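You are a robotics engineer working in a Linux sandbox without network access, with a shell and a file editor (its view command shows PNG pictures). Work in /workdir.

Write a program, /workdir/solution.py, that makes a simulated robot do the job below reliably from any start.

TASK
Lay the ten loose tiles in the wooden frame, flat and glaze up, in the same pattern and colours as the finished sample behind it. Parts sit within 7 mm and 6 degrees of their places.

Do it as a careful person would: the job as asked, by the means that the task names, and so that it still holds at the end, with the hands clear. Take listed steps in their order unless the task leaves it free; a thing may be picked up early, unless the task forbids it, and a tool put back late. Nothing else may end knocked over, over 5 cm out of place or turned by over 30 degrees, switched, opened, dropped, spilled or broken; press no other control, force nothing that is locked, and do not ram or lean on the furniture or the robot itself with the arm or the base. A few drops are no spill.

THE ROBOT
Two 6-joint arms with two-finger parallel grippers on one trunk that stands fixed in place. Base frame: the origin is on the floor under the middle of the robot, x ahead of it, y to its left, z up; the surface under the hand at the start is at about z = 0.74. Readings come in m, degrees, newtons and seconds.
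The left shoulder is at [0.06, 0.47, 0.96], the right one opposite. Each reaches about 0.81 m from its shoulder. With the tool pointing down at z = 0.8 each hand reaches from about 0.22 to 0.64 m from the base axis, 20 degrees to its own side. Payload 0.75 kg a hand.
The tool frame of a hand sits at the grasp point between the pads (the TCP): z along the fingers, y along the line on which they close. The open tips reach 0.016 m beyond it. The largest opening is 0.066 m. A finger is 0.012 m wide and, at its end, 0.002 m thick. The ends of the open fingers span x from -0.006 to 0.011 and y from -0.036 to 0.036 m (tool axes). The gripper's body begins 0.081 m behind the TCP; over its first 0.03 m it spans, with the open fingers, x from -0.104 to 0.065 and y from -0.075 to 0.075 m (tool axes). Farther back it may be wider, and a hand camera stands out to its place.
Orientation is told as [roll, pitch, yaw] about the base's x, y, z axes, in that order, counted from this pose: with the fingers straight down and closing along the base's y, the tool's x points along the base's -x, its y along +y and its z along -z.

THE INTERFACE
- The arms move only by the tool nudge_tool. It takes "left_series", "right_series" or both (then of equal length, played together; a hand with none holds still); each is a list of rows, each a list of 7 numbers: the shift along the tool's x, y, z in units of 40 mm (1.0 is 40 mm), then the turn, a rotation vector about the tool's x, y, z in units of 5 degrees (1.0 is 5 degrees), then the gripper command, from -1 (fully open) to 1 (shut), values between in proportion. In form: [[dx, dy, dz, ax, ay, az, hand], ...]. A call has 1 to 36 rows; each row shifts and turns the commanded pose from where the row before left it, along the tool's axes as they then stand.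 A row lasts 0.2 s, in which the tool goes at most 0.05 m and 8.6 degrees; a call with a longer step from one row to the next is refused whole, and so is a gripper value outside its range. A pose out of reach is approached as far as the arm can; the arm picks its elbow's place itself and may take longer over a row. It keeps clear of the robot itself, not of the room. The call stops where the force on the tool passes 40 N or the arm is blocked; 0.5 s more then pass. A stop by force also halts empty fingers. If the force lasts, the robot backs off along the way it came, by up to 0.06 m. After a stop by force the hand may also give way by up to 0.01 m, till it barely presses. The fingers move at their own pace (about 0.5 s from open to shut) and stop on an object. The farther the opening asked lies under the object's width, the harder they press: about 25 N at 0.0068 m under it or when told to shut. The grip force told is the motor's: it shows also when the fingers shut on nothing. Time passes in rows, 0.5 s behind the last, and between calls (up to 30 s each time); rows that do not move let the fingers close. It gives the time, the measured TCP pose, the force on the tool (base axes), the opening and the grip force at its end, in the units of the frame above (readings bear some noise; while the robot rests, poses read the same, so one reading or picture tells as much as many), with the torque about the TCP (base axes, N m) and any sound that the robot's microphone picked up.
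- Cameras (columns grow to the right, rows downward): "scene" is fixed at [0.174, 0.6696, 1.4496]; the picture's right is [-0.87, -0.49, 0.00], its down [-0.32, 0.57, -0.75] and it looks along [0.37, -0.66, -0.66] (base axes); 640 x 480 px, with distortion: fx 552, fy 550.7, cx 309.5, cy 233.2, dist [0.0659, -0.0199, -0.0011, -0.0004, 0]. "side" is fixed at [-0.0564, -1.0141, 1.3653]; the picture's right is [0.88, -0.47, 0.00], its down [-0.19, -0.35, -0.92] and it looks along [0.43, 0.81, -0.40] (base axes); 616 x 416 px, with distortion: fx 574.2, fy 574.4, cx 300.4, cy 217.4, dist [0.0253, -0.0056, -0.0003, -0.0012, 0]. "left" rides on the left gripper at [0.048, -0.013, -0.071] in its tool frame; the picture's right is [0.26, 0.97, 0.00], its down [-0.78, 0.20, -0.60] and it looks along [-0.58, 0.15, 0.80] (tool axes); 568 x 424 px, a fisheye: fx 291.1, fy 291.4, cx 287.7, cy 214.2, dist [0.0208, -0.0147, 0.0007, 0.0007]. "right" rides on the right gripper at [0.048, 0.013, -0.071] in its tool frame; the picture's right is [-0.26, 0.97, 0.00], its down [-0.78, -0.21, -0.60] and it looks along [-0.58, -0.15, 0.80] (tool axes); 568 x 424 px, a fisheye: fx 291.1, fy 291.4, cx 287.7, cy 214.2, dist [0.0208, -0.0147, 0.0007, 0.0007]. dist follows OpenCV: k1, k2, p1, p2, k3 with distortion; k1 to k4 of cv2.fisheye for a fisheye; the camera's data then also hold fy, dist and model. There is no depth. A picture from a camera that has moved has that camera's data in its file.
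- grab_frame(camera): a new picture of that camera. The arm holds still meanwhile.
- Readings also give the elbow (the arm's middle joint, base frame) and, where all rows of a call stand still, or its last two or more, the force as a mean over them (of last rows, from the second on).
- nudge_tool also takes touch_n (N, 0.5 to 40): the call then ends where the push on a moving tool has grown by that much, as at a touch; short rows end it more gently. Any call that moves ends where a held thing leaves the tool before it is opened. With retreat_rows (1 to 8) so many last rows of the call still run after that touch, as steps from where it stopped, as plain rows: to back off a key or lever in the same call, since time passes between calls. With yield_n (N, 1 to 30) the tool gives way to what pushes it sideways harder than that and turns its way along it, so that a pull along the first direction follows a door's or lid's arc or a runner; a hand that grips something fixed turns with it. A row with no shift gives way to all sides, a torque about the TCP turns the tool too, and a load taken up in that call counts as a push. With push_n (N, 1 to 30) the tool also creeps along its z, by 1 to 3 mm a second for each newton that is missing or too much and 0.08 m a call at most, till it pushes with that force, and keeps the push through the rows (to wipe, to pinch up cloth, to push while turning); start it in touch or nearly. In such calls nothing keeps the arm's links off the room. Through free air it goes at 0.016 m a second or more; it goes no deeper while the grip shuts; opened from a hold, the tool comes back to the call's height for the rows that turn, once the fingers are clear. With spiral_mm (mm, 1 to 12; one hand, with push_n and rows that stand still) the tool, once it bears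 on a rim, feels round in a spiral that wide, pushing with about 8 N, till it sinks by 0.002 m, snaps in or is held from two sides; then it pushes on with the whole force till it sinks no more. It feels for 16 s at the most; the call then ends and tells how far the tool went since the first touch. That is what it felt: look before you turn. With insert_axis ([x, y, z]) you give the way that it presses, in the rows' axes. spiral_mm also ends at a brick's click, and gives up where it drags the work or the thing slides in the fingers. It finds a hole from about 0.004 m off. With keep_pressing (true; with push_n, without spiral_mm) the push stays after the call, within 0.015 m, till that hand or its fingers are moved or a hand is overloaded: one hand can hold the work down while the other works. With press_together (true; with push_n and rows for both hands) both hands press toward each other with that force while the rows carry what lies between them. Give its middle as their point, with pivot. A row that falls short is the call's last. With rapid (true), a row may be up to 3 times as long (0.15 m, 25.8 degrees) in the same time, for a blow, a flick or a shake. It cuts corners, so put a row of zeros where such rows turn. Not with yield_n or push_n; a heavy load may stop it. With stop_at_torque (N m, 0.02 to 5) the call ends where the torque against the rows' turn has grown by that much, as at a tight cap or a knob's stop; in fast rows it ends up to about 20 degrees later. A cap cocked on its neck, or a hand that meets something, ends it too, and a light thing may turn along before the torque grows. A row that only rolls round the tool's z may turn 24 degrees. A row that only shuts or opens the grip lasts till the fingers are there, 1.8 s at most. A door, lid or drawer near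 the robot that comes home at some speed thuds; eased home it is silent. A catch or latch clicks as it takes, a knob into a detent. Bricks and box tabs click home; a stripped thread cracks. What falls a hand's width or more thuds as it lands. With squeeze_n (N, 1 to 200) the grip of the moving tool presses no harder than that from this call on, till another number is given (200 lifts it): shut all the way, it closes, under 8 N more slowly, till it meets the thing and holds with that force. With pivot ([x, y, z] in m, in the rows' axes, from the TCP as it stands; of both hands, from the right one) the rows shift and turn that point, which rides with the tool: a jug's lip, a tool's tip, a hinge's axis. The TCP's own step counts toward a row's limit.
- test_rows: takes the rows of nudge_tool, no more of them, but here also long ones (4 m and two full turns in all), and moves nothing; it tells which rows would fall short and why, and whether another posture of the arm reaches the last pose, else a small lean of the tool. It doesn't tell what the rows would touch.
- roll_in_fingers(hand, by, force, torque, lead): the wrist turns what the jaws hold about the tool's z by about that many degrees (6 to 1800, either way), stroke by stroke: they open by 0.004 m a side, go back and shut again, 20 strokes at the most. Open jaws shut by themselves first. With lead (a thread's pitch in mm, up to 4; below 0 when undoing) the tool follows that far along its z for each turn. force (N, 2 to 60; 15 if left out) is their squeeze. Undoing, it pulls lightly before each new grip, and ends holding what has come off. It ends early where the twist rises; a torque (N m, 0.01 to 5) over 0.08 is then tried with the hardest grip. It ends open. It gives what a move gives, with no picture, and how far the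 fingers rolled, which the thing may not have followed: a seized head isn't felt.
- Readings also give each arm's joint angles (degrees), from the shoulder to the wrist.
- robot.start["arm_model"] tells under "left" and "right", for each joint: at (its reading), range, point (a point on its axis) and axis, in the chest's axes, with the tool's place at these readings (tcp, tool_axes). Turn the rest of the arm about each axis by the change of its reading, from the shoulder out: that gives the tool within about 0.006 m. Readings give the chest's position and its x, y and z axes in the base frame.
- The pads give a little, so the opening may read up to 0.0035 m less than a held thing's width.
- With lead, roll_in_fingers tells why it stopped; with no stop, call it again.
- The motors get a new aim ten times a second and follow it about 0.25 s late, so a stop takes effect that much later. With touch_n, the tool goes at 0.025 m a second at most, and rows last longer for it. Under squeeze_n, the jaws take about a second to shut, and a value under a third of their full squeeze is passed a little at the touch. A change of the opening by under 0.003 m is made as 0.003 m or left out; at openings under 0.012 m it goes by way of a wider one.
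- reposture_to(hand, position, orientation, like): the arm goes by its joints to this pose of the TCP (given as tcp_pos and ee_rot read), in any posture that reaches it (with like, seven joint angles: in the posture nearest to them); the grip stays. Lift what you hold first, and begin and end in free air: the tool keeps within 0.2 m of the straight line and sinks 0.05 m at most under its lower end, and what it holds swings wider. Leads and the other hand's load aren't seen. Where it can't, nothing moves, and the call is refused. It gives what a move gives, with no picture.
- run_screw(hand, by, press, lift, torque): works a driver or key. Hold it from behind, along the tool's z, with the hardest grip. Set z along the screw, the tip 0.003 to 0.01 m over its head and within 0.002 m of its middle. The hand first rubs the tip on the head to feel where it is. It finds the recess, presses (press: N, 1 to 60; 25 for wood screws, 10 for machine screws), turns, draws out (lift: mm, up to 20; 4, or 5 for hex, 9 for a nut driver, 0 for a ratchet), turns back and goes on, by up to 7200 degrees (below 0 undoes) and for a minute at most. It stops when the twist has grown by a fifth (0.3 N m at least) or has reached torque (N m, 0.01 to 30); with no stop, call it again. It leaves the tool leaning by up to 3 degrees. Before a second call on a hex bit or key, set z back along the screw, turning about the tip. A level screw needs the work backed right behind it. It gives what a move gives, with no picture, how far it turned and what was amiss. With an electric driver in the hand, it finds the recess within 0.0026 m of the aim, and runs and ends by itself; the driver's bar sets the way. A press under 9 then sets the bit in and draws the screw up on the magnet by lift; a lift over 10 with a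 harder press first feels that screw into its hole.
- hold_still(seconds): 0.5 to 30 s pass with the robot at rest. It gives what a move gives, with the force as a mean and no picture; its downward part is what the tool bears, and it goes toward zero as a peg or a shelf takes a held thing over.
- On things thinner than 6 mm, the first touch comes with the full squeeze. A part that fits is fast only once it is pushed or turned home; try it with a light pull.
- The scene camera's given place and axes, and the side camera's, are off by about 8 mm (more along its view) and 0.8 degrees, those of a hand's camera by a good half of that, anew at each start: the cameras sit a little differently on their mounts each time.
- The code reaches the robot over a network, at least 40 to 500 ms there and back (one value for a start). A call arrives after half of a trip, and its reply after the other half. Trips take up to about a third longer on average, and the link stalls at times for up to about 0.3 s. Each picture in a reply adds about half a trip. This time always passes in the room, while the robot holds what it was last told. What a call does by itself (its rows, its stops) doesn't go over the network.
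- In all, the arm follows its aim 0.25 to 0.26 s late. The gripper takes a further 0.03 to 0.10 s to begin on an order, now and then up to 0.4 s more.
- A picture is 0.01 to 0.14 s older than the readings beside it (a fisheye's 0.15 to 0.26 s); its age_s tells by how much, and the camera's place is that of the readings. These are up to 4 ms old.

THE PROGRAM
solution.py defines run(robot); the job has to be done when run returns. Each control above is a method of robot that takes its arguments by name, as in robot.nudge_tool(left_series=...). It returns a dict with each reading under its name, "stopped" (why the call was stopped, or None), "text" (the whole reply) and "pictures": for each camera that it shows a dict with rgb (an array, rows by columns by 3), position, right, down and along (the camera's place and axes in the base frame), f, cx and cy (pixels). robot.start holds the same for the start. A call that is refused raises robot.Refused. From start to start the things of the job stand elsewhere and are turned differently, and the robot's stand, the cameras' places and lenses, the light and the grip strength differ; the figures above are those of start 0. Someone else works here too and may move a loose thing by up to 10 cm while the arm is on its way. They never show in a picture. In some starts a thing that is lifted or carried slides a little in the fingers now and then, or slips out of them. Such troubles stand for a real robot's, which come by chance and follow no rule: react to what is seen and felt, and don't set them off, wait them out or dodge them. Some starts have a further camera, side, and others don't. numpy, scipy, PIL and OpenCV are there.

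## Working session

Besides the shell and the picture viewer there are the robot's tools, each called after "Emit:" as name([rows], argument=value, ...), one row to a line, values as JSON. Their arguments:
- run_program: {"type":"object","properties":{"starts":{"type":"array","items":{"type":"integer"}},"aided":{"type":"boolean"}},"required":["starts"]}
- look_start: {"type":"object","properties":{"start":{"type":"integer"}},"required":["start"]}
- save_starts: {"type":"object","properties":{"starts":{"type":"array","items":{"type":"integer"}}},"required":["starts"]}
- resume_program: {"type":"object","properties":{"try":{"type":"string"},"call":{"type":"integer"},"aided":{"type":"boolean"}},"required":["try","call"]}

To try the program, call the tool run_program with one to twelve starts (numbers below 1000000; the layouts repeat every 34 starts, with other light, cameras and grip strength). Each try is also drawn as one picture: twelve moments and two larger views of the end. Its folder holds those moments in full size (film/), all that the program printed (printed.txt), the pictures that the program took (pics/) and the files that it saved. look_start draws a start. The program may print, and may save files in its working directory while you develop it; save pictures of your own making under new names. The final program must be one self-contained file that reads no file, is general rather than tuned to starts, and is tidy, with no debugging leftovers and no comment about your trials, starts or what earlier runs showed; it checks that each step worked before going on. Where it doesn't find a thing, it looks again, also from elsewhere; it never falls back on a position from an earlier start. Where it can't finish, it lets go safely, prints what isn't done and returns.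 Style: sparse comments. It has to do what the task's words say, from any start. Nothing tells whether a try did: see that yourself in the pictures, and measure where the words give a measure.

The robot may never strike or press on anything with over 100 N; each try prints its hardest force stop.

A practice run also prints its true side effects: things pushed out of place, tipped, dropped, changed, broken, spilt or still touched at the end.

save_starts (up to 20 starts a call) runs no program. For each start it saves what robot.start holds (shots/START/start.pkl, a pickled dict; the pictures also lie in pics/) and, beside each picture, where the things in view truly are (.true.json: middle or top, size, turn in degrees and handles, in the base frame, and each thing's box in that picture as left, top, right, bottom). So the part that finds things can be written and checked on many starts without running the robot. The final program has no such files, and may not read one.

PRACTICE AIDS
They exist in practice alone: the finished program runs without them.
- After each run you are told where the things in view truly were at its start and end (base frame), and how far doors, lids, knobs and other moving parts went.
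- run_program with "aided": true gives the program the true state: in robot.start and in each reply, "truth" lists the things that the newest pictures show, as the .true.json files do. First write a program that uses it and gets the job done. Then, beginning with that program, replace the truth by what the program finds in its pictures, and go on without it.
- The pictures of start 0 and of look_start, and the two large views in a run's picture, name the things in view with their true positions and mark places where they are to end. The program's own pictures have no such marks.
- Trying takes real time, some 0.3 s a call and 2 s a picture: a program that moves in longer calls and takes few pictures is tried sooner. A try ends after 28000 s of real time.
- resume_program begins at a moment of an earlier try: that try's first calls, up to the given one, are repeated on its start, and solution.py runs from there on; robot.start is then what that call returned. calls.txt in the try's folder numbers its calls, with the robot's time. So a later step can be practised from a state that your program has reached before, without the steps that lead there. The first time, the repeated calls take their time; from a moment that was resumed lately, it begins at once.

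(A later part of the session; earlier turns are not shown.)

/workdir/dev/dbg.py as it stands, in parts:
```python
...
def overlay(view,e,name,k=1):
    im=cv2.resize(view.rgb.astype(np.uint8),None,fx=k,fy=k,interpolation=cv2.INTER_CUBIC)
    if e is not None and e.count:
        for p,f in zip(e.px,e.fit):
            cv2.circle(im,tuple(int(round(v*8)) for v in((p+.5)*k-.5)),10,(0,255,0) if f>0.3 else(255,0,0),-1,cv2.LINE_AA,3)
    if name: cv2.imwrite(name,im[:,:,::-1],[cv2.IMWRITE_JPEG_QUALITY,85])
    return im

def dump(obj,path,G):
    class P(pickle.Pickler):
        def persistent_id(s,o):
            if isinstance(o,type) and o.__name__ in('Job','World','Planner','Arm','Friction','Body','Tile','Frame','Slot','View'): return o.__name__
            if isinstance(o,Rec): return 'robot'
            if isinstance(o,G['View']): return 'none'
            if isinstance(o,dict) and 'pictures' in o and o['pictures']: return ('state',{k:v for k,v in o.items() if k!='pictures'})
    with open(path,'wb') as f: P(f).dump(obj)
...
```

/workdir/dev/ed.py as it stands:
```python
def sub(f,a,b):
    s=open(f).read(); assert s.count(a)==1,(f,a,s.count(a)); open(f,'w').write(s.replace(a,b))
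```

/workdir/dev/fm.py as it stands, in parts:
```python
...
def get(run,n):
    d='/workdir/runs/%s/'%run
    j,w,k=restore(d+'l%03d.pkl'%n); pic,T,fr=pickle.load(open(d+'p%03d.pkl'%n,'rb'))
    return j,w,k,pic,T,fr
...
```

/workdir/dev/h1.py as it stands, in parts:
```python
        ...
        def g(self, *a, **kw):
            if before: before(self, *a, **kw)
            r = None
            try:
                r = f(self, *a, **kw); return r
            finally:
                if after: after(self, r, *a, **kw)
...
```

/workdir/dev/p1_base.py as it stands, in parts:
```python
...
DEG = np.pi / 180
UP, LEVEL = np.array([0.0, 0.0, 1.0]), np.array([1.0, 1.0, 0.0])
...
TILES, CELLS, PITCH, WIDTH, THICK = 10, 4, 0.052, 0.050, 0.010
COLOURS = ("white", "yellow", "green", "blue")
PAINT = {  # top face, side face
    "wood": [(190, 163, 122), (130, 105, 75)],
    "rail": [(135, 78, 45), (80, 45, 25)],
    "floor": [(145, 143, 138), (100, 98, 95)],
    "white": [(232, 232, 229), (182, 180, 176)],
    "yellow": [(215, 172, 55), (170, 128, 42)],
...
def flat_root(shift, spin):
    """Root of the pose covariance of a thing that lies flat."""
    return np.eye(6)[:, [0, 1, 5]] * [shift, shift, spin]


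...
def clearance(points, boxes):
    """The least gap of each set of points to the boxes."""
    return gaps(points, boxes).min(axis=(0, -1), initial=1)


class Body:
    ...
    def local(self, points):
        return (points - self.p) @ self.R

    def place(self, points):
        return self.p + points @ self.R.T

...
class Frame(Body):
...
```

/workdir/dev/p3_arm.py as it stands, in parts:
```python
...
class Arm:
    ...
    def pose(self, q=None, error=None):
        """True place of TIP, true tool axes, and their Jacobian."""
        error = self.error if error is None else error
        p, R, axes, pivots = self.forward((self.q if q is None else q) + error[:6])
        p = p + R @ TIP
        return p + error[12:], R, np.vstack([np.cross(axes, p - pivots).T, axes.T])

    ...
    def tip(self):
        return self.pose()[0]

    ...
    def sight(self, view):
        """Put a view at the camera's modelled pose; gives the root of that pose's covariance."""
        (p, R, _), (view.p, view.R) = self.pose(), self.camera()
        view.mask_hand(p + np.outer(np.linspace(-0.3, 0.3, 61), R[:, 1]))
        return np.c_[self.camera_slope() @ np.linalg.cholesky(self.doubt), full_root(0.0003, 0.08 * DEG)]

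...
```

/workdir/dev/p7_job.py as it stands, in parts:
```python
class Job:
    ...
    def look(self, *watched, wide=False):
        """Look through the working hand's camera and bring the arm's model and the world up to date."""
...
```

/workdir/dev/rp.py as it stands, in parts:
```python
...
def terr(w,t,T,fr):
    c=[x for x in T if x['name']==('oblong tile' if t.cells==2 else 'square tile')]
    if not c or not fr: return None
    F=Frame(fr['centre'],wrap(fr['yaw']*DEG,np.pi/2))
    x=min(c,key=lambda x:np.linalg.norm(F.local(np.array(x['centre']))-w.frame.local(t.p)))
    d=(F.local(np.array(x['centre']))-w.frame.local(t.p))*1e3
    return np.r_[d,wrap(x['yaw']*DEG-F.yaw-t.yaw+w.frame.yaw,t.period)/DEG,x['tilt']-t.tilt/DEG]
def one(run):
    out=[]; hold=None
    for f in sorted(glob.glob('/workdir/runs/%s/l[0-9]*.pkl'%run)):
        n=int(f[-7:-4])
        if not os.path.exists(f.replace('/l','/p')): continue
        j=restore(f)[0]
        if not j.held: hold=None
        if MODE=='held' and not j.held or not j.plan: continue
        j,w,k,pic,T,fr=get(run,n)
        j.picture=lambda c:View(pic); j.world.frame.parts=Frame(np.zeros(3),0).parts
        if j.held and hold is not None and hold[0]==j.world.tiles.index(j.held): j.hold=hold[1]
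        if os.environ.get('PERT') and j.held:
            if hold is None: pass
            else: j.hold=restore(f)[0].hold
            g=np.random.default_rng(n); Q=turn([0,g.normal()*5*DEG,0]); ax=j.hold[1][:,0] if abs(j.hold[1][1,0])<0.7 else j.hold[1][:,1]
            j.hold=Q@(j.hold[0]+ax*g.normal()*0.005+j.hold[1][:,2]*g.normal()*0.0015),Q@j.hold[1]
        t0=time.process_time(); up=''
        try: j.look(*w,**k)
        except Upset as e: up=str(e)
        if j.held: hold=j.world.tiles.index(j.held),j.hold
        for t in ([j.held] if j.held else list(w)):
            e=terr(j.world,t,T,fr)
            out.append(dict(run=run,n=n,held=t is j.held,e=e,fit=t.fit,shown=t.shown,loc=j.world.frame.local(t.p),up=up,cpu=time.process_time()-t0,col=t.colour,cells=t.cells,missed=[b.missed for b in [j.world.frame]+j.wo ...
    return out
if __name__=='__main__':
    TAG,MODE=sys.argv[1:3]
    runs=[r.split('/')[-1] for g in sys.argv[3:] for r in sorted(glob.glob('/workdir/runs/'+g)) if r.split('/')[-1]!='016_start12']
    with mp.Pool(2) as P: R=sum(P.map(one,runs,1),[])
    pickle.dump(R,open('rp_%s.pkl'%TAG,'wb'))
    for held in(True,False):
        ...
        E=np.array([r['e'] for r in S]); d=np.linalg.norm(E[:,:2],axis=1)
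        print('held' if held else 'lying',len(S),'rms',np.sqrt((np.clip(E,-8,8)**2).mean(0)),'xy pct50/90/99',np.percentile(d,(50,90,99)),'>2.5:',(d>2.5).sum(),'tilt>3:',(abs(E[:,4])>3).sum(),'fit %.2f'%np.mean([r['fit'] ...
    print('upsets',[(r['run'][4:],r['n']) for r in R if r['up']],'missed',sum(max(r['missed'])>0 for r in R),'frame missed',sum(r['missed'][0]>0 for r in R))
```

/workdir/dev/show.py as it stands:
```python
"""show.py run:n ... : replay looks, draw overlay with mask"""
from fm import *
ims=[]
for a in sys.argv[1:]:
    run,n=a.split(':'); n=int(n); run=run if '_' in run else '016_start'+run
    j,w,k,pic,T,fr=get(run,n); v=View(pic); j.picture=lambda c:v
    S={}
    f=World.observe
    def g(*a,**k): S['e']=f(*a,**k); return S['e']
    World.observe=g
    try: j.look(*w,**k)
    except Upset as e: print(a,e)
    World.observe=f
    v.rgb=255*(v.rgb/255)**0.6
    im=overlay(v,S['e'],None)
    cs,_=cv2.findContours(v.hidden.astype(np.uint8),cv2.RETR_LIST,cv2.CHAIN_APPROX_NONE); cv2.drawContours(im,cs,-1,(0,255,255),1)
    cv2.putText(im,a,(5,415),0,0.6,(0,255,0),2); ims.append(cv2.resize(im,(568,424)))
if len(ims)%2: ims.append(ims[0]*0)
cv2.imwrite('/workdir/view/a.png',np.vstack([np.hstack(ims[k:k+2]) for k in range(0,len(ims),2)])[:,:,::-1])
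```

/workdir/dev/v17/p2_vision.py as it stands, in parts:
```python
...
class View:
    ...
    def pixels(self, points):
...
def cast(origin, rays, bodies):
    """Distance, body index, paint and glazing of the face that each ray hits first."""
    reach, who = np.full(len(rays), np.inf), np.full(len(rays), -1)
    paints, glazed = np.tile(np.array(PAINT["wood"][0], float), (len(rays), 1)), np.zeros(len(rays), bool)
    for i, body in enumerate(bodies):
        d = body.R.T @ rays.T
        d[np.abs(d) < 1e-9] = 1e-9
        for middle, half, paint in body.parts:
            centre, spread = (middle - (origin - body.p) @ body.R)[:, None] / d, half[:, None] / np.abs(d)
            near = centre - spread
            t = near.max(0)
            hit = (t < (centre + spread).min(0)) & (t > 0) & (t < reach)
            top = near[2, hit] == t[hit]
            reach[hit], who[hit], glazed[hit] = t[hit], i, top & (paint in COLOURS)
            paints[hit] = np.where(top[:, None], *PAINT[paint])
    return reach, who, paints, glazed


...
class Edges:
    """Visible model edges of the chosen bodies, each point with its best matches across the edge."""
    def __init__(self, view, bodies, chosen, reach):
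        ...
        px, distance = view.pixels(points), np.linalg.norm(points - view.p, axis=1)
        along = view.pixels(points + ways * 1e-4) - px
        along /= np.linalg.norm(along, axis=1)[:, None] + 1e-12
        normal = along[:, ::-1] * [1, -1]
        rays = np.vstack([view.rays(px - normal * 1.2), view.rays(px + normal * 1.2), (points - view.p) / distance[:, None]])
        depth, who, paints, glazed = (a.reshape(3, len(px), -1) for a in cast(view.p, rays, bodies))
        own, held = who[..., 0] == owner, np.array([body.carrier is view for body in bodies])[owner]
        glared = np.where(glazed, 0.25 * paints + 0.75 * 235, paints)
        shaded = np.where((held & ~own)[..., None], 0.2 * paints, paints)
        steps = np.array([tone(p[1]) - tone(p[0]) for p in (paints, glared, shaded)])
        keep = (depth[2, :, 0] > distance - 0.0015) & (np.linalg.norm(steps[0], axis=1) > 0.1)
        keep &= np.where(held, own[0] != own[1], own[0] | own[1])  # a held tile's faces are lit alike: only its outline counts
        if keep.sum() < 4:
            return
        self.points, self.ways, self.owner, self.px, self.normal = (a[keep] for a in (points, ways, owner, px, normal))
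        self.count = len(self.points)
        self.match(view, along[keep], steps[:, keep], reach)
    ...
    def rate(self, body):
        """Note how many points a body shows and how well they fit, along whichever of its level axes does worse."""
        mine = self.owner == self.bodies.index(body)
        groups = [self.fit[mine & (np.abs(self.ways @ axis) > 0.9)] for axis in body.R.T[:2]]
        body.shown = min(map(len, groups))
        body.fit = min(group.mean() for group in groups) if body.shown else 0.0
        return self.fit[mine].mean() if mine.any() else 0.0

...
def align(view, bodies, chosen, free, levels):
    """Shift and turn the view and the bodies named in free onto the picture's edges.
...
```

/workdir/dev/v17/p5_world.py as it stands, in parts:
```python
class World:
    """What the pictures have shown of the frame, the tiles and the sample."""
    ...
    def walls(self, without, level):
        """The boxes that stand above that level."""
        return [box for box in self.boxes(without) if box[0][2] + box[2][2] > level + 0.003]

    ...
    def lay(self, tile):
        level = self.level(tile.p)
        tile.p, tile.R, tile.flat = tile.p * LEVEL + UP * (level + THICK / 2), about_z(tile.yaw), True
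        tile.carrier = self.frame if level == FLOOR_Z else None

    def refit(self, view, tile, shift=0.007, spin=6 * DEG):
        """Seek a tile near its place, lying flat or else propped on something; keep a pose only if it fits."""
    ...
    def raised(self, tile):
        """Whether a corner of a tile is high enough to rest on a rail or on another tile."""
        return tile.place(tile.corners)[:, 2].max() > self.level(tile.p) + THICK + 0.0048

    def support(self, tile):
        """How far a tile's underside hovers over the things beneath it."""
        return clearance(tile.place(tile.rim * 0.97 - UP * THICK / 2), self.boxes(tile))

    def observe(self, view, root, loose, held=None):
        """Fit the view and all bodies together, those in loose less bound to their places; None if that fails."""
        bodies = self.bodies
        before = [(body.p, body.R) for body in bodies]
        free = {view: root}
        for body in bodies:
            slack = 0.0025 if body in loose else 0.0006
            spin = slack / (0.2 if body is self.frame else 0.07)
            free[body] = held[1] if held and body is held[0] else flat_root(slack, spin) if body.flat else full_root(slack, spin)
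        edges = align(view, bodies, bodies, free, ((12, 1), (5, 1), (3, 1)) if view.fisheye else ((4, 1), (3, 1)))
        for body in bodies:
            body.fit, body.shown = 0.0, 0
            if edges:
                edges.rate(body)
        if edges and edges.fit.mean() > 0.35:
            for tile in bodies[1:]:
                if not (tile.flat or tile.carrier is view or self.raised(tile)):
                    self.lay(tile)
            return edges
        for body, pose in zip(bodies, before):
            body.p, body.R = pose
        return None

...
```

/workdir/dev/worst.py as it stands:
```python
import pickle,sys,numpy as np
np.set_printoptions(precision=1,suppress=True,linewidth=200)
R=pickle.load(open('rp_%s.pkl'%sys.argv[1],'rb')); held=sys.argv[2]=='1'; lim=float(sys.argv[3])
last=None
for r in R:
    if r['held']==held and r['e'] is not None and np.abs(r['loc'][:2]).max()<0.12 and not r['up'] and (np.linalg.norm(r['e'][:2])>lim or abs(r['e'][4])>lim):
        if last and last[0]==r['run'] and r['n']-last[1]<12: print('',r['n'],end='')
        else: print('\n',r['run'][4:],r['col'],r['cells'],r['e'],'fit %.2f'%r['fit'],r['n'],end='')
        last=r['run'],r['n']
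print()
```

```bash
cd /workdir/dev; python3 worst.py a0 1 2.5; python3 worst.py a0 0 3; sed -i 's/((12, 1), (5, 1), (3, 1)) if view.fisheye/((16, 20), (5, 1), (3, 1)) if view.fisheye/' p5_world.py; time python3 rp.py a1 all '017_start*' '018_start*';  python3 worst.py a1 1 2.5; python3 worst.py a1 0 3
```

```text
 start15 yellow 1 [-0.3 -2.7 -1.   0.2  0.6] fit 0.68 30
 start16 yellow 1 [-2.2  1.3 -0.4 -0.6 -0.3] fit 0.55 239 242 248
 start21 green 2 [1.  5.8 0.8 0.1 0.3] fit 0.70 308
 start22 blue 1 [ 1.1  0.  -1.1  1.1 -2.8] fit 0.63 411
 start23 blue 1 [ 0.9  1.8 -0.7  1.1 -3.2] fit 0.69 391
 start26 yellow 1 [ 4.9 -1.   1.5  0.6  0.8] fit 0.61 38 41 43 46 49
 start26 white 2 [ 8.4 -0.  -1.5 -1.5 -0.7] fit 0.82 70 74 77 80 83
 start26 yellow 1 [17.5  0.2 -0.   0.   0.8] fit 0.72 117 119 123 126 129
 start26 white 2 [ 0.3 -4.5 -3.  -3.8 -2.1] fit 0.33 252
 start27 yellow 1 [-2.6  1.4  0.4 -0.1 -0.8] fit 0.65 202 213 216 219
 start28 white 2 [-2.8  0.2 -0.3  0.  -0. ] fit 0.55 114

 start15 green 2 [ 2.8  1.6 -3.2  1.6 -2.8] fit 0.89 394 400
 start18 white 2 [ 3.  -2.4 -7.6 -1.7 -6.8] fit 0.69 386
 start18 green 2 [ 3.4  0.9  0.  -0.5  0. ] fit 0.90 418 427 433
 start20 yellow 1 [  4.6  -0.5  -0.8  -1.6 -10.9] fit 0.37 48 50 55 65
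 start21 green 2 [ 0.7 -6.   3.   0.6  4. ] fit 0.34 257
 start21 blue 1 [ 3.2 -1.   0.   0.1  0. ] fit 0.73 398
 start22 green 2 [-0.6  3.1  0.  -0.2 -0. ] fit 0.47 386
 start23 green 2 [ 2.1 -3.6 -5.2 -0.6 -3.4] fit 0.79 440 446
 start26 yellow 1 [ 9.6 -0.9  2.5 -0.8 -0.1] fit 0.58 52 54
 start26 white 2 [11.2 -0.5  0.   0.2  0. ] fit 0.92 86 88 92 95 97 102 106 108 114
 start26 yellow 1 [16.6  0.4  0.3  0.8  0.3] fit 0.66 132 134 137 141 143 147 150 152 156
 start26 white 2 [-2.8 -0.4 -5.8 -3.1 -8.2] fit 0.49 247 249
 start26 green 2 [ 2.2 -2.5 -4.2 -0.3 -1.9] fit 0.46 552 555
held 677 rms [1.37 0.78 0.54 0.44 0.52] xy pct50/90/99 [0.92 1.8  9.39] >2.5: 25 tilt>3: 1 fit 0.70 cpu 0.22
lying 390 rms [2.04 0.92 0.89 0.54 1.15] xy pct50/90/99 [ 1.01  2.42 17.05] >2.5: 37 tilt>3: 10 fit 0.65 cpu 0.09
upsets [('start15', 224), ('start19', 49), ('start21', 53), ('start23', 348), ('start25', 70), ('start26', 161)] missed 32 frame missed 14

 start16 yellow 1 [-2.2  1.3 -0.5 -0.6 -0.3] fit 0.54 239 242 248
 start21 green 2 [1.  5.8 0.8 0.1 0.3] fit 0.70 308
 start22 blue 1 [ 1.1  0.  -1.1  1.1 -2.8] fit 0.63 411
 start23 blue 1 [ 0.9  1.8 -0.7  1.1 -3.2] fit 0.69 391
 start26 yellow 1 [ 5.2 -1.4  1.5  0.4  0.8] fit 0.55 41 43 46 49
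 start26 white 2 [ 8.  -0.1 -0.8 -1.2 -0.8] fit 0.82 70 74 77 80 83
 start26 yellow 1 [17.5  0.2 -0.   0.   0.8] fit 0.72 117 119 123 126 129
 start26 white 2 [ 0.3 -4.5 -3.1 -3.8 -2.1] fit 0.34 252 254
 start27 yellow 1 [-2.7  1.4  0.4 -0.1 -0.8] fit 0.65 202 213 216 219
 start28 white 2 [-2.8  0.2 -0.3  0.  -0. ] fit 0.55 114

 start15 green 2 [3.8 1.1 0.  1.6 0. ] fit 0.93 400
 start18 white 2 [ 3.  -2.4 -7.6 -1.7 -6.8] fit 0.69 386
 start18 green 2 [ 3.4  0.9  0.  -0.5  0. ] fit 0.90 418 427 433
 start20 yellow 1 [  3.7  -0.5  -0.5  -2.5 -12.4] fit 0.42 48 50 55
 start21 green 2 [ 0.6 -6.   3.   0.6  4. ] fit 0.34 257
 start21 blue 1 [ 3.2 -1.   0.   0.1  0. ] fit 0.73 398
 start22 green 2 [-0.6  3.1  0.  -0.2 -0. ] fit 0.47 386
 start23 green 2 [ 2.1 -3.4 -4.9 -0.6 -3.5] fit 0.77 440 446
 start26 yellow 1 [ 0.8 -0.3  0.7 -1.6 -5.2] fit 0.52 52 54
 start26 white 2 [11.2 -0.5  0.   0.2  0. ] fit 0.92 86 88 92 95 97 102 106 108 114
 start26 yellow 1 [16.6  0.4  0.3  0.8  0.3] fit 0.65 132 134 137 141 143 147 150 152 156
 start26 white 2 [-2.8 -0.4 -5.8 -3.1 -8.3] fit 0.49 247 249
 start26 green 2 [ 2.6 -3.1 -2.9  0.2 -0.5] fit 0.64 460
 start26 green 2 [ 2.1 -2.5 -3.9 -0.4 -2. ] fit 0.49 552
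real	2m9.213s
user	4m13.412s
sys	0m0.931s
```

```bash
cd /workdir/dev; cat > sq.py <<'E'
"""sequential replay of looks: sq.py TAG RUNGLOB..."""
from rp import *
def seq(run):
    out=[]; last=None
    for f in sorted(glob.glob('/workdir/runs/%s/l[0-9]*.pkl'%run)):
        n=int(f[-7:-4])
        if not os.path.exists(f.replace('/l','/p')): continue
        j,w,k,pic,T,fr=get(run,n)
        if not j.plan: continue
        W=j.world; W.frame.parts=Frame(np.zeros(3),0).parts
        if hasattr(World,'upgrade'): W.upgrade()
        was=[t.found for t in W.tiles]; heldi=W.tiles.index(j.held) if j.held else None
        if last:
            o,owas,oheld,ofw=last; tip0=j.arm.tip; F0=W.frame.p.copy()
            for a,b in zip(j.arms,o.arms):
                a.error=b.error; tr=np.abs(a.q-b.q).max()
                a.doubt=b.doubt+np.diag(a.PLAY**2)*(min(1,0.15+tr/(20*DEG)) if tr>0.05*DEG else 0)
            O=o.world; W.frame.p,W.frame.R,W.frame.missed=O.frame.p,O.frame.R,O.frame.missed; W.frame.found=True
            d=j.arm.tip-tip0
            for i,(t,u) in enumerate(zip(W.tiles,O.tiles)):
                if t is j.held:
                    if oheld==i: j.hold=o.hold
                    elif u.found: p,R,_=j.arm.pose(); p=o.arm.pose()[0]; R=o.arm.pose()[1]; j.hold=(R.T@(u.p-p)*[1,0,1],R.T@u.R)
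                elif oheld==i or t in j.stirred and len(j.stirred)==1 and j.arm.gap<0.01: t.p=t.p+d*LEVEL
                elif not t.found: pass
                elif not owas[i] or not u.found: t.p=t.p+(W.frame.p-F0)*LEVEL
                else: t.p,t.R,t.flat,t.missed=u.p,u.R,u.flat,u.missed; t.carrier=W.frame if u.carrier is O.frame else None
        j.picture=lambda c:View(pic)
        t0=time.process_time(); up=''; v=None
        try: v=j.look(*w,**k)
        except Upset as e: up=str(e)
        last=j,was,heldi,None
        lost=[i for i,(t,x) in enumerate(zip(W.tiles,was)) if x and not t.found]
        ts=[j.held] if j.held else list(w) or (W.tiles if j.arm.tip[2]>0.85 and all(t.carrier is W.frame for t in W.tiles) else [])
        for t in ts:
            e=terr(W,t,T,fr)
            out.append(dict(run=run,n=n,held=t is j.held,e=e,fit=t.fit,shown=t.shown,loc=W.frame.local(t.p),up=up,cpu=time.process_time()-t0,col=t.colour,cells=t.cells,insp=not w and not j.held))
        out.append(dict(run=run,n=n,held=None,e=None,lost=lost,nofit=v is None and not up,up=up,fm=W.frame.missed))
    return out
if __name__=='__main__':
    TAG=sys.argv[1]
    runs=[r.split('/')[-1] for g in sys.argv[2:] for r in sorted(glob.glob('/workdir/runs/'+g)) if r.split('/')[-1]!='016_start12']
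    with mp.Pool(2) as P: R=sum(P.map(seq,runs,1),[])
    pickle.dump(R,open('rp_%s.pkl'%TAG,'wb'))
    for nm,sel in(('held',lambda r:r['held']),('lying',lambda r:not r['held'] and not r['insp']),('insp',lambda r:r['insp'])):
        S=[r for r in R if r['e'] is not None and sel(r) and np.abs(r['loc'][:2]).max()<0.12 and not r['up']]
        if not S: continue
        E=np.array([r['e'] for r in S]); d=np.linalg.norm(E[:,:2],axis=1)
        print(nm,len(S),'rms',np.sqrt((np.clip(E,-8,8)**2).mean(0)),'xy pct50/90/99',np.percentile(d,(50,90,99)),'>2.5:',(d>2.5).sum(),'tilt>3:',(abs(E[:,4])>3).sum(),'fit %.2f'%np.mean([r['fit'] for r in S]),'cpu %.2f'%np.mean([r['cpu'] for r in S]))
    X=[r for r in R if r['held'] is None]; g=lambda k:' '.join('%s:%d'%(r['run'][1:3]+r['run'][9:].rjust(3,'_'),r['n']) for r in X if r[k])
    for k in('up','lost','nofit','fm'): print(k,sum(bool(r[k]) for r in X),g(k)[:600])
E
sed -i 's/((16, 20), (5, 1), (3, 1)) if view.fisheye/eval(os.environ.get("LV","((16, 20), (5, 1), (3, 1))")) if view.fisheye/' p5_world.py
time LV="((12,1),(5,1),(3,1))" python3 sq.py s0 '017_start*' '018_start*'; python3 sq.py s1 '017_start*' '018_start*'; python3 worst.py s1 1 2.5; python3 worst.py s1 0 3
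```

```text
held 671 rms [2.12 0.81 0.55 0.44 0.52] xy pct50/90/99 [ 0.96  2.21 18.04] >2.5: 55 tilt>3: 1 fit 0.70 cpu 0.22
lying 389 rms [3.13 0.9  0.96 0.61 1.19] xy pct50/90/99 [ 1.1 15.9 17.6] >2.5: 67 tilt>3: 13 fit 0.65 cpu 0.08
insp 440 rms [0.8  0.78 1.01 0.41 0.67] xy pct50/90/99 [0.7  1.41 4.75] >2.5: 12 tilt>3: 9 fit 0.76 cpu 0.23
up 13 17_15:34 17_15:224 17_19:49 17_21:53 17_23:348 17_25:70 17_26:161 17_26:257 17_26:267 17_26:341 17_26:490 17_26:496 17_26:502
lost 10 17_15:224 17_19:49 17_21:53 17_23:348 17_23:362 17_25:70 17_26:468 17_26:475 17_26:555 17_26:577
nofit 9 17_15:226 17_19:51 17_26:114 17_26:134 17_26:143 17_26:152 17_26:154 17_26:460 17_26:514
fm 41 17_15:30 17_15:34 17_20:135 17_23:101 17_26:34 17_26:74 17_26:83 17_26:134 17_26:143 17_26:147 17_26:152 17_26:156 17_26:161 17_26:170 17_26:192 17_26:202 17_26:210 17_26:228 17_26:254 17_26:257 17_26:264 17_26:267 17_26:286 17_26:297 17_26:337 17_26:341 17_26:377 17_26:379 17_26:385 17_26:388 17_26:456 17_26:487 17_26:490 17_26:493 17_26:496 17_26:499 17_26:502 17_26:505 17_26:509 17_26:514 18_28:126
held 677 rms [0.85 0.79 0.53 0.49 0.53] xy pct50/90/99 [0.89 1.71 2.94] >2.5: 14 tilt>3: 2 fit 0.70 cpu 0.24
lying 391 rms [1.04 0.95 0.98 0.53 1.13] xy pct50/90/99 [1.   1.83 5.02] >2.5: 21 tilt>3: 12 fit 0.66 cpu 0.10
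insp 440 rms [0.83 0.79 1.04 0.4  0.67] xy pct50/90/99 [0.7  1.41 4.87] >2.5: 15 tilt>3: 9 fit 0.76 cpu 0.26
up 5 17_15:224 17_19:49 17_21:53 17_23:348 17_25:70
lost 9 17_15:224 17_19:49 17_21:53 17_23:348 17_23:362 17_25:70 17_26:468 17_26:555 17_26:577
nofit 3 17_15:226 17_19:51 17_26:514
fm 6 17_20:135 17_21:270 17_23:101 17_26:192 17_26:202 18_28:126

 start16 yellow 1 [-2.2  1.3 -0.4 -0.7 -0.4] fit 0.54 239 242 248
 start18 blue 1 [ 1.1  2.4  0.  -0.4 -0.5] fit 0.67 356
 start21 green 2 [1.  5.8 0.8 0.1 0.3] fit 0.70 308
 start22 blue 1 [ 1.1  0.  -1.1  1.1 -2.8] fit 0.63 411
 start23 blue 1 [ 0.9  1.8 -0.7  1.1 -3.2] fit 0.69 391
 start26 white 2 [-0.2 -5.2 -3.5 -5.1 -3.2] fit 0.32 252 254 257 261
 start27 yellow 1 [-2.6  1.4  0.4 -0.1 -0.8] fit 0.65 202 213 216 219
 start28 white 2 [-2.8  0.2 -0.3  0.  -0. ] fit 0.55 114

 start12 green 2 [ 5.2  4.4 -7.3  1.1 -4.4] fit 0.71 355 358
 start17 green 2 [ 4.4  2.6 -6.1  0.8 -3.3] fit 0.83 378
 start18 white 2 [ 3.  -2.4 -7.6 -1.7 -6.8] fit 0.69 386
 start18 green 2 [ 3.6 -3.2 -5.5 -1.2 -3.9] fit 0.70 413 418 425 427 433 437
 start19 green 2 [ 3.3  4.1 -7.5  1.4 -3. ] fit 0.71 411
 start20 yellow 1 [  3.6  -0.4  -0.4  -2.5 -12.4] fit 0.41 48 50 55 65
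 start20 green 2 [ 2.2  2.6 -3.1 -0.1 -2.4] fit 0.81 428 431 440
 start21 green 2 [ 0.7 -6.   3.   0.6  4. ] fit 0.34 257
 start21 blue 1 [ 2.  -2.3  0.  -0.1  0. ] fit 0.56 396 402
 start22 green 2 [-0.6  3.1  0.  -0.2  0. ] fit 0.47 386
 start23 green 2 [ 2.7 -2.2 -6.7 -0.2 -3.2] fit 0.87 438 440 446 449
 start26 white 2 [-2.9 -0.3 -5.8 -3.1 -8.2] fit 0.49 247 249
 start26 green 2 [ 2.5 -3.1 -2.9  0.2 -0.4] fit 0.64 460 468
 start26 green 2 [ 2.1 -2.7 -4.1 -0.4 -2. ] fit 0.49 552
 start26 green 2 [ 1.8 -2.4 -3.4 -0.3 -3.2] fit 0.83 569 571
real	2m7.483s
user	4m7.872s
sys	0m1.842s
```

```bash
cd /workdir/dev; grep -A10 INSPECTED ../runs/017_start23/log.txt | head -12 | cut -c1-150; python3 show.py 017_start23:438 017_start18:413 017_start18:386 017_start20:48
```

```text
[438 577s] INSPECTED 
   [0.4 0.6] Y1#6(78.0,78.4,5.0 y-0.6 t0.0 fit0.70/12) true+(0.0,-0.4,0.0 y0.6 t0) 
   [2.4 0.2] W2#7(1.9,79.5,5.0 y180.2 t0.0 fit0.89/13) true+(0.1,-0.5,0.0 y-0.2 t0) 
   [2.2 0.1] W2#4(52.7,28.1,5.0 y179.9 t0.0 fit0.97/15) true+(0.3,-0.1,0.0 y0.1 t0) 
   [1.6 1.4] B1#1(77.6,-24.4,5.0 y88.6 t0.0 fit0.75/11) true+(0.4,0.4,0.0 y-0.6 t0) 
   [3.1 0.3] Y1#8(78.2,-74.9,5.0 y90.3 t0.0 fit0.66/10) true+(-0.2,-0.1,0.0 y-0.3 t0) 
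   [0.8 0.5] G2#5(26.5,-52.7,5.0 y89.5 t0.0 fit0.88/12) true+(0.5,0.7,0.0 y0.5 t0) 
   [7.6 0.2] G2#9(-27.7,3.2,11.7 y90.2 t3.2 PROP fit0.88/23) true+(2.7,-2.2,-6.7 y-0.2 t0) 
   [1.3 0.1] G2#3(-78.6,53.2,5.0 y90.1 t0.0 fit0.74/8) true+(0.6,-0.2,0.0 y-0.1 t0) 
   [2.9 0.2] B1#2(-78.8,-23.2,5.0 y0.2 t0.0 fit0.68/14) true+(0.8,0.2,0.0 y-0.2 t0) 
   [0.8 0. ] W2#0(-52.8,-77.8,5.0 y180.0 t0.0 fit0.98/10) true+(0.8,0.8,0.0 y0.0 t0)
--
```

View /workdir/view/a.png

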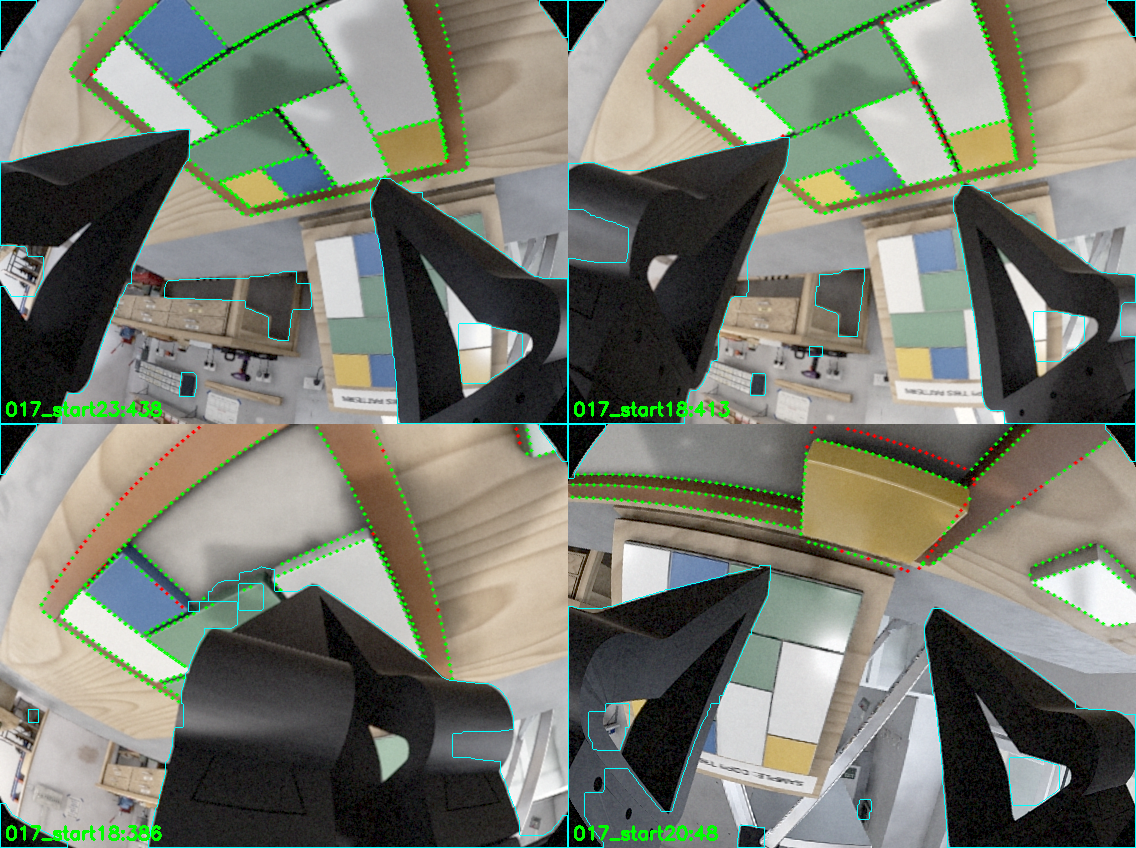

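```bash
cd /workdir/dev; grep -n "cast(" p*.py; cat p4_find.py | sed -n 1,110p
```

```text
p2_vision.py:68:def cast(origin, rays, bodies):
p2_vision.py:128:        depth, who, paints, glazed = (a.reshape(3, len(px), -1) for a in cast(view.p, rays, bodies))
p4_find.py:7:    clear = view.shows(points) & (cast(view.p, (points - view.p) / distance[:, None], bodies)[0] > distance - 0.002)
p5_world.py:178:        who = cast(view.p, rays / np.linalg.norm(rays, axis=1)[:, None], self.bodies)[1]
def grid(a, b):
    return np.stack(np.meshgrid(a, b, indexing="ij"), -1).reshape(-1, 2)


def visible_tones(view, bodies, points):
    distance = np.linalg.norm(points - view.p, axis=1)
    clear = view.shows(points) & (cast(view.p, (points - view.p) / distance[:, None], bodies)[0] > distance - 0.002)
    return tone(sample(view.rgb, view.pixels(points)[None])[0])[clear]


def wood_tone(view, bodies, frame):
    """The board's tone, which serves as the picture's white balance; None if little of it shows."""
    flat = grid(np.linspace(-0.13, 0.13, 14), np.linspace(-0.4, 0.4, 40))
    tones = visible_tones(view, bodies, frame.p + np.c_[flat, np.full(len(flat), BOARD_Z - FLOOR_Z)] @ frame.R.T)
    return np.median(tones, 0) if len(tones) > 30 else None


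def hues_of(chroma, white=0.36):
    """How much of each glaze's colour a chroma shows; white gets a fixed share."""
    size = np.linalg.norm(GLAZES, axis=1)
    along = chroma @ GLAZES.T / size
    across = np.sqrt(np.maximum((chroma ** 2).sum(-1)[..., None] - along ** 2, 0))
    return np.insert(np.clip((along - across) / size, 0, 1), 0, white, axis=-1)


def tile_hues(view, bodies, tile, wood):
    """Hues of a tile's top and of those sides that show large enough, and the top's tone."""
    flat = grid(np.linspace(-0.75, 0.75, 7), np.linspace(-0.75, 0.75, 5))
    top = visible_tones(view, bodies, tile.p + (np.c_[flat, np.ones(len(flat))] * tile.half) @ tile.R.T)
    if len(top) < 12:
        return hues_of(np.zeros(2)), None
    hues = np.percentile(hues_of(top[:, 1:] - wood[1:] + WOOD), 60, axis=0)
    for k in range(4):
        line = heading(k * np.pi / 2) + np.linspace(-0.7, 0.7, 9)[:, None] * heading((k + 1) * np.pi / 2)
        line = tile.p + (line * tile.half + UP * 0.001) @ tile.R.T
        side = visible_tones(view, bodies, line)
        if len(side) > 6 and np.linalg.norm(view.pixels(line[4]) - view.pixels(line[4] + UP * THICK)) > 9:
            hues = np.maximum(hues, 0.6 * hues_of(np.median(side, 0)[1:] - wood[1:] + WOOD))
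    return hues, np.median(top, 0)


def edge_maps(view, centre, yaw, span, cell, length):
    """Tone steps across x and across y, averaged along that length, on a level plane seen from above."""
    n, k = int(2 * span / cell) | 1, int(length / cell) | 1
    u = (np.arange(n) - n // 2) * cell
    px = view.pixels(centre + np.c_[grid(u, u), np.zeros(n * n)] @ about_z(yaw).T).reshape(n, n, 2)
    tones, hidden = tone(sample(cv2.GaussianBlur(view.rgb, (0, 0), 0.7), px)), sample(view.hidden, px, 1)
    for angle in np.arange(0, 90, 5):
        M = cv2.getRotationMatrix2D((n // 2, n // 2), -float(angle), 1)
        turned, blind = cv2.warpAffine(tones, M, (n, n)), cv2.warpAffine(hidden, M, (n, n), borderValue=1)
        maps = []
        for axis, box in enumerate(((k, 1), (1, k))):
            step = sum(np.roll(turned, -d, axis) - np.roll(turned, d, axis) for d in (1, 2)) / 2
            maps.append(cv2.blur(step * (cv2.blur(blind, (5, 5)) < 0.01)[..., None], box))
        yield yaw + angle * DEG, maps


def peaks(score, least, yaw, centre, cell):
    spots = np.argwhere((score > least) & (score == cv2.dilate(score, np.ones((15, 15), np.uint8))))
    return [(score[i, j], centre + about_z(yaw) @ [(i - len(score) // 2) * cell, (j - len(score) // 2) * cell, 0])
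            for i, j in spots]


def frame_in(view, centre, span):
    """The best fitting frame within that span of a place, or None."""
    cell, found, centre = 0.004, [], np.r_[centre[:2], RAIL_Z]
    step = tone(PAINT["rail"][0]) - tone(PAINT["floor"][0])
    inner, outer = round(FRAME_IN / cell), round(FRAME_OUT / cell)
    for yaw, maps in edge_maps(view, centre, 0, span + FRAME_OUT, cell, 0.18):
        sides = []
        for axis, sign in itertools.product((0, 1), (1, -1)):
            inward = cv2.dilate(sign * maps[axis] @ step, np.ones((3, 3), np.uint8))
            outward = cv2.dilate(-sign * maps[axis] @ step, np.ones((3, 3), np.uint8))
            sides.append(np.clip(np.minimum(np.roll(inward, -sign * inner, axis), 1.5 * np.roll(outward, -sign * outer, axis))
                                 / (step @ step), 0, 0.8))
        found += [(*spot, yaw) for spot in peaks(np.mean(sides, 0), 0.2, yaw, centre, cell)]
    best = None
    for _, p, yaw in sorted(found, key=lambda spot: -spot[0])[:4]:
        frame = Frame(p, wrap(yaw, np.pi / 2))
        edges = align(view, [frame], [frame], {frame: flat_root(0.005, 3 * DEG)}, ((10, 10), (4, 1), (3, 1)))
        if edges and edges.count > 80:
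            frame.fit, frame.shown = edges.fit.mean(), edges.count
            if best is None or frame.fit > best.fit:
                best = frame
    return best


def tile_spots(view, centre, span, height):
    """Places, turns and cell counts where the view shows the outline of a tile's top at that height."""
    cell, found, centre = 0.0025, [], np.r_[centre[:2], height]
    half = round(WIDTH / 2 / cell)
    for yaw, maps in edge_maps(view, centre, 0, span, cell, 0.036):
        steps = [np.tanh(np.sqrt(np.einsum("ijk,ijk->ij", m, m)) / 0.17) for m in maps]
        shapes = [(1, yaw, 0, [np.roll(steps[axis], d, axis) for axis in (0, 1) for d in (half, -half)])]
        for axis in (0, 1):
            sides = [np.roll(steps[axis], d, axis) for d in (2 * half, -2 * half)]
            sides += [np.roll(steps[1 - axis], (d, e), (0, 1)) for d in (half, -half) for e in (half, -half)]
            shapes.append((2, yaw + axis * np.pi / 2, 0.5 * steps[axis], sides))
        inside = 0.3 * np.maximum(*steps)
        for cells, long_way, seam, sides in shapes:
            score = (np.mean(sides, 0) + np.min(sides, 0)) / 2 - np.maximum(seam, inside)
            found += [(*spot, long_way, cells) for spot in peaks(score, 0.38, yaw, centre, cell)]
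    kept = []
    for spot in sorted(found, key=lambda spot: -spot[0]):
        if all(np.linalg.norm(spot[1] - other[1]) > 0.012 or spot[3] != other[3] for other in kept):
            kept.append(spot)
    return kept[:24]


def read_sample(view, frame, wood):
```

```bash
cd /workdir/dev; cat > /tmp/e3.py <<'E'
import sys; sys.path.insert(0,'/workdir/dev')
from ed import sub
f='p2_vision.py'
sub('p5_world.py','eval(os.environ.get("LV","((16, 20), (5, 1), (3, 1))"))','((16, 20), (5, 1), (3, 1))')
sub(f,'''    """Distance, body index, paint and glazing of the face that each ray hits first."""
    reach, who = np.full(len(rays), np.inf), np.full(len(rays), -1)
    paints, glazed = np.tile(np.array(PAINT["wood"][0], float), (len(rays), 1)), np.zeros(len(rays), bool)
''','''    """Distance, body index and paint of the face that each ray hits first, and whether it is glazed or may lie in a dark seam."""
    reach, who = np.full(len(rays), np.inf), np.full(len(rays), -1)
    paints, (glazed, sunk) = np.tile(np.array(PAINT["wood"][0], float), (len(rays), 1)), np.zeros((2, len(rays)), bool)
''')
sub(f,'''            reach[hit], who[hit], glazed[hit] = t[hit], i, top & (paint in COLOURS)
''','''            reach[hit], who[hit], glazed[hit], sunk[hit] = t[hit], i, top & (paint in COLOURS), ~top | (paint == "floor")
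''')
sub(f,"return reach, who, paints, glazed\n","return reach, who, paints, glazed, sunk\n")
sub(f,"depth, who, paints, glazed = ","depth, who, paints, glazed, sunk = ")
sub(f,"shaded = np.where((held & ~own)[..., None], 0.2 * paints, paints)","shaded = np.where(np.where(held, ~own, sunk[..., 0])[..., None], 0.2 * paints, paints)")
E
python3 /tmp/e3.py; python3 sq.py s2 '017_start*' '018_start*'; python3 worst.py s2 1 2.5; python3 worst.py s2 0 3
```

```text
held 677 rms [0.84 0.8  0.54 0.46 0.53] xy pct50/90/99 [0.88 1.72 3.04] >2.5: 15 tilt>3: 1 fit 0.70 cpu 0.23
lying 391 rms [0.98 0.88 1.03 0.51 1.01] xy pct50/90/99 [0.98 1.78 4.12] >2.5: 15 tilt>3: 7 fit 0.69 cpu 0.10
insp 440 rms [0.77 0.78 1.02 0.4  0.69] xy pct50/90/99 [0.65 1.36 4.75] >2.5: 12 tilt>3: 9 fit 0.79 cpu 0.24
up 5 17_15:224 17_19:49 17_21:53 17_23:348 17_25:70
lost 9 17_15:224 17_19:49 17_21:53 17_23:348 17_23:362 17_25:70 17_26:468 17_26:555 17_26:577
nofit 3 17_15:226 17_19:51 17_26:514
fm 6 17_18:327 17_20:135 17_23:101 17_26:192 17_26:202 18_28:126

 start16 yellow 1 [-2.2  1.3 -0.5 -0.7 -0.3] fit 0.54 239 242 248
 start21 green 2 [0.9 5.8 0.8 0.  0.3] fit 0.70 308
 start22 blue 1 [ 1.1  0.3 -1.1  1.  -2.8] fit 0.63 411
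 start23 blue 1 [ 0.9  1.5 -0.7  1.2 -3.2] fit 0.69 391
 start26 white 2 [-0.2 -4.5 -3.2 -4.5 -2.7] fit 0.32 252 254 257 261
 start26 green 2 [-0.5  3.5 -2.3  0.1 -2. ] fit 0.19 400 403
 start27 yellow 1 [-2.6  1.4  0.4 -0.1 -0.8] fit 0.65 202 213 216 219
 start28 white 2 [-2.8  0.2 -0.3  0.  -0. ] fit 0.55 114

 start12 green 2 [ 5.   4.6 -7.5  1.2 -4.8] fit 0.68 355 358
 start16 green 2 [-0.5 -3.   0.   0.5  0. ] fit 0.52 307
 start17 green 2 [ 4.2  2.7 -6.2  0.8 -3.2] fit 0.91 378
 start18 white 2 [ 3.2 -2.5 -7.8 -1.7 -7. ] fit 0.78 386
 start18 green 2 [ 3.4 -3.1 -5.4 -1.2 -3.8] fit 0.71 413 418 425 427 433 437
 start19 green 2 [ 3.   4.2 -7.5  1.5 -3. ] fit 0.72 411
 start20 green 2 [ 2.2  2.5 -3.  -0.1 -2.4] fit 0.81 428
 start20 green 2 [ 2.6  2.6 -3.5  0.1 -2.5] fit 0.76 440
 start23 green 2 [ 0.5 -0.5 -3.2 -1.2 -5.3] fit 0.77 362
 start23 green 2 [ 2.6 -2.3 -6.8 -0.3 -3.2] fit 0.90 438 440 446 449
 start26 white 2 [-2.8 -0.3 -5.8 -3.1 -8.2] fit 0.49 247 249
 start26 green 2 [ 2.6 -3.2 -2.9  0.2 -0.5] fit 0.64 460 468
 start26 green 2 [ 2.  -2.8 -3.4 -0.5 -2.5] fit 0.49 552 555 558 560
 start26 green 2 [ 2.  -2.8 -3.4 -0.5 -2.6] fit 0.60 575
```

```bash
cd /workdir/dev; cat > d5.py <<'E'
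"""d5.py run:n:tileindex : both hypotheses of refit"""
from fm import *
ims=[]
for a in sys.argv[1:]:
    run,n,i=a.split(':'); j,w,k,pic,T,fr=get(run,int(n)); v=View(pic); W=j.world; j.arm.sight(v); t=W.tiles[int(i)] if i else w[0]
    print(a,t.colour,W.frame.local(t.p)*1e3,t.flat)
    f=Edges.rate; L=[]
    def g(e,b):
        r=f(e,b); print('  flat',b.flat,'score %.2f fit %.2f'%(r,b.fit),b.shown,W.frame.local(b.p)*1e3,'tilt %.1f'%(b.tilt/DEG),'support %.1f'%(W.support(b)*1e3)); L.append(overlay(v,e,None,2)); L.append(v.pixels(b.p)*2); return r
    Edges.rate=g; W.refit(v,t); Edges.rate=f
    for im,c in zip(L[::2],L[1::2]): ims.append(cv2.getRectSubPix(im,(560,360),tuple(map(float,np.clip(c,[280,180],[850,660])))))
    if len(ims)%2: ims.append(ims[0]*0)
cv2.imwrite('/workdir/view/a.png',np.vstack([np.hstack(ims[k:k+2]) for k in range(0,len(ims),2)])[:,:,::-1])
E
python3 d5.py 017_start23:438:9 017_start18:386: 017_start26:247:
```

```text
017_start23:438:9 green [-25.25   0.73   5.  ] True
  flat True score 0.82 fit 0.82 28 [-25.29  -0.26   5.  ] tilt 0.0 support 0.0
  flat False score 0.90 fit 0.91 29 [-27.26   1.66  11.01] tilt 2.2 support 2.1
017_start18:386: white [ 1.36 80.17  5.  ] True
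  flat True score 0.67 fit 0.63 27 [ 2.82 79.24  5.  ] tilt 0.0 support -1.2
  flat False score 0.86 fit 0.78 28 [ 1.25 80.5  12.27] tilt 6.5 support 0.4
017_start26:247: white [-50.03 -30.25   5.  ] True
  flat True score 0.56 fit 0.52 33 [-51.67 -28.01   5.  ] tilt 0.0 support 0.0
  flat False score 0.70 fit 0.48 37 [-47.78 -30.15  10.05] tilt 7.9 support -2.5
```

View /workdir/view/a.png

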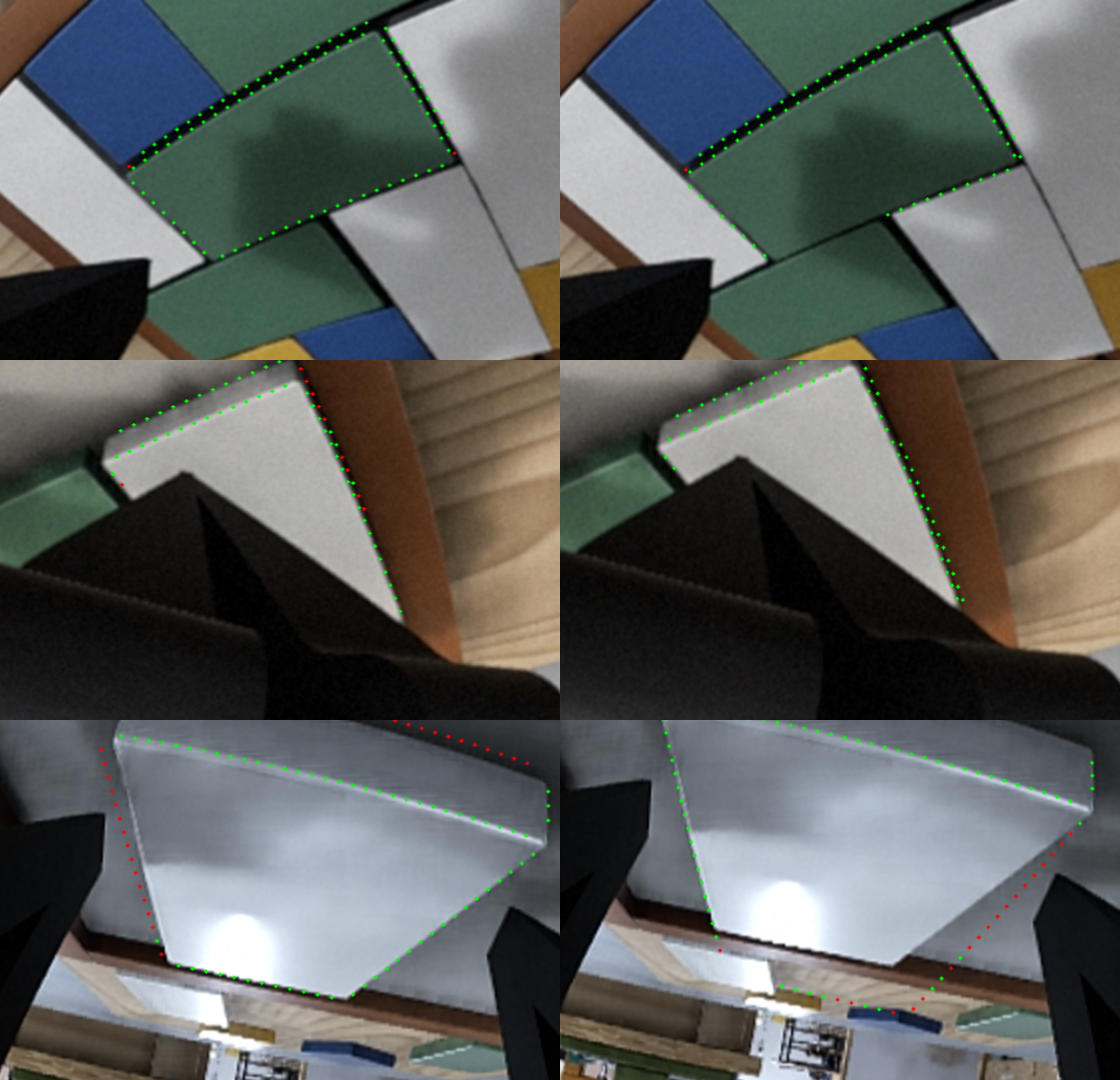

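```bash
cd /workdir/dev; cat > pf.py <<'E'
"""flat vs propped scores over replayed looks"""
from sq import *
import sq
REC=[]; CUR={}
def hyp(W,view,tile,root,flat,levels):
    keep=tile.p,tile.R,tile.flat,tile.fit,tile.shown,tile.carrier
    if flat or tile.flat: W.lay(tile)
    if not flat and keep[2]: tile.p=tile.p+UP*0.004; tile.flat=False
    e=align(view,W.bodies,[tile],{tile:root},levels); out=None
    if e:
        s=e.rate(tile); sh=tile.shown; fit=tile.fit
        if flat: W.lay(tile)
        out=dict(s=s,fit=fit,shown=sh,wall=clearance(tile.place(tile.rim),W.walls(tile,tile.p[2]-THICK/2)),sup=W.support(tile),raised=W.raised(tile),tilt=tile.tilt/DEG,e=terr(W,tile,*CUR['T']))
    tile.p,tile.R,tile.flat,tile.fit,tile.shown,tile.carrier=keep
    return out
_refit=World.refit; _get=sq.get
def get2(run,n):
    r=_get(run,n); CUR.update(T=r[4:],run=run,n=n); return r
sq.get=get2
def refit(W,view,tile,shift=0.007,spin=6*DEG):
    if tile in W.bodies and shift==0.007 and np.abs(W.frame.local(tile.p)[:2]).max()<0.12 and CUR['T'][0]:
        reach=int(np.clip(2.2*shift*view.f[0]/np.linalg.norm(tile.p-view.p),6,60)); lv=lambda k:((reach,k),(max(reach//4,4),10),(3,1))
        e=terr(W,tile,*CUR['T'])
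        if e is not None and np.abs(e[:2]).max()<20:
          REC.append(dict(run=CUR['run'],n=CUR['n'],col=tile.colour,was=tile.flat,true=e[4]+tile.tilt/DEG,z=e[2]+W.frame.local(tile.p)[2]*1e3,h=view.p[2]-tile.p[2],
            f=hyp(W,view,tile,flat_root(shift,spin),True,lv(50)),g=hyp(W,view,tile,np.diag([shift,shift,0.0008,0.6*DEG,0.6*DEG,spin]),True,lv(50)),
            p=hyp(W,view,tile,np.diag([shift,shift,0.004,8*DEG,8*DEG,spin]),False,lv(150))))
    return _refit(W,view,tile,shift,spin)
World.refit=refit
def job(run):
    REC.clear(); seq(run); return list(REC)
if __name__=='__main__':
    runs=[r.split('/')[-1] for g in sys.argv[1:] for r in sorted(glob.glob('/workdir/runs/'+g)) if r.split('/')[-1]!='016_start12']
    with mp.Pool(2) as P: R=sum(P.map(job,runs,1),[])
    pickle.dump(R,open('pf.pkl','wb')); print(len(R))
E
time python3 pf.py '016_start*' '017_start*' '018_start*' 2>&1 | tail -5
```

```text
1118
real	5m12.345s
user	10m4.239s
sys	0m2.678s
```

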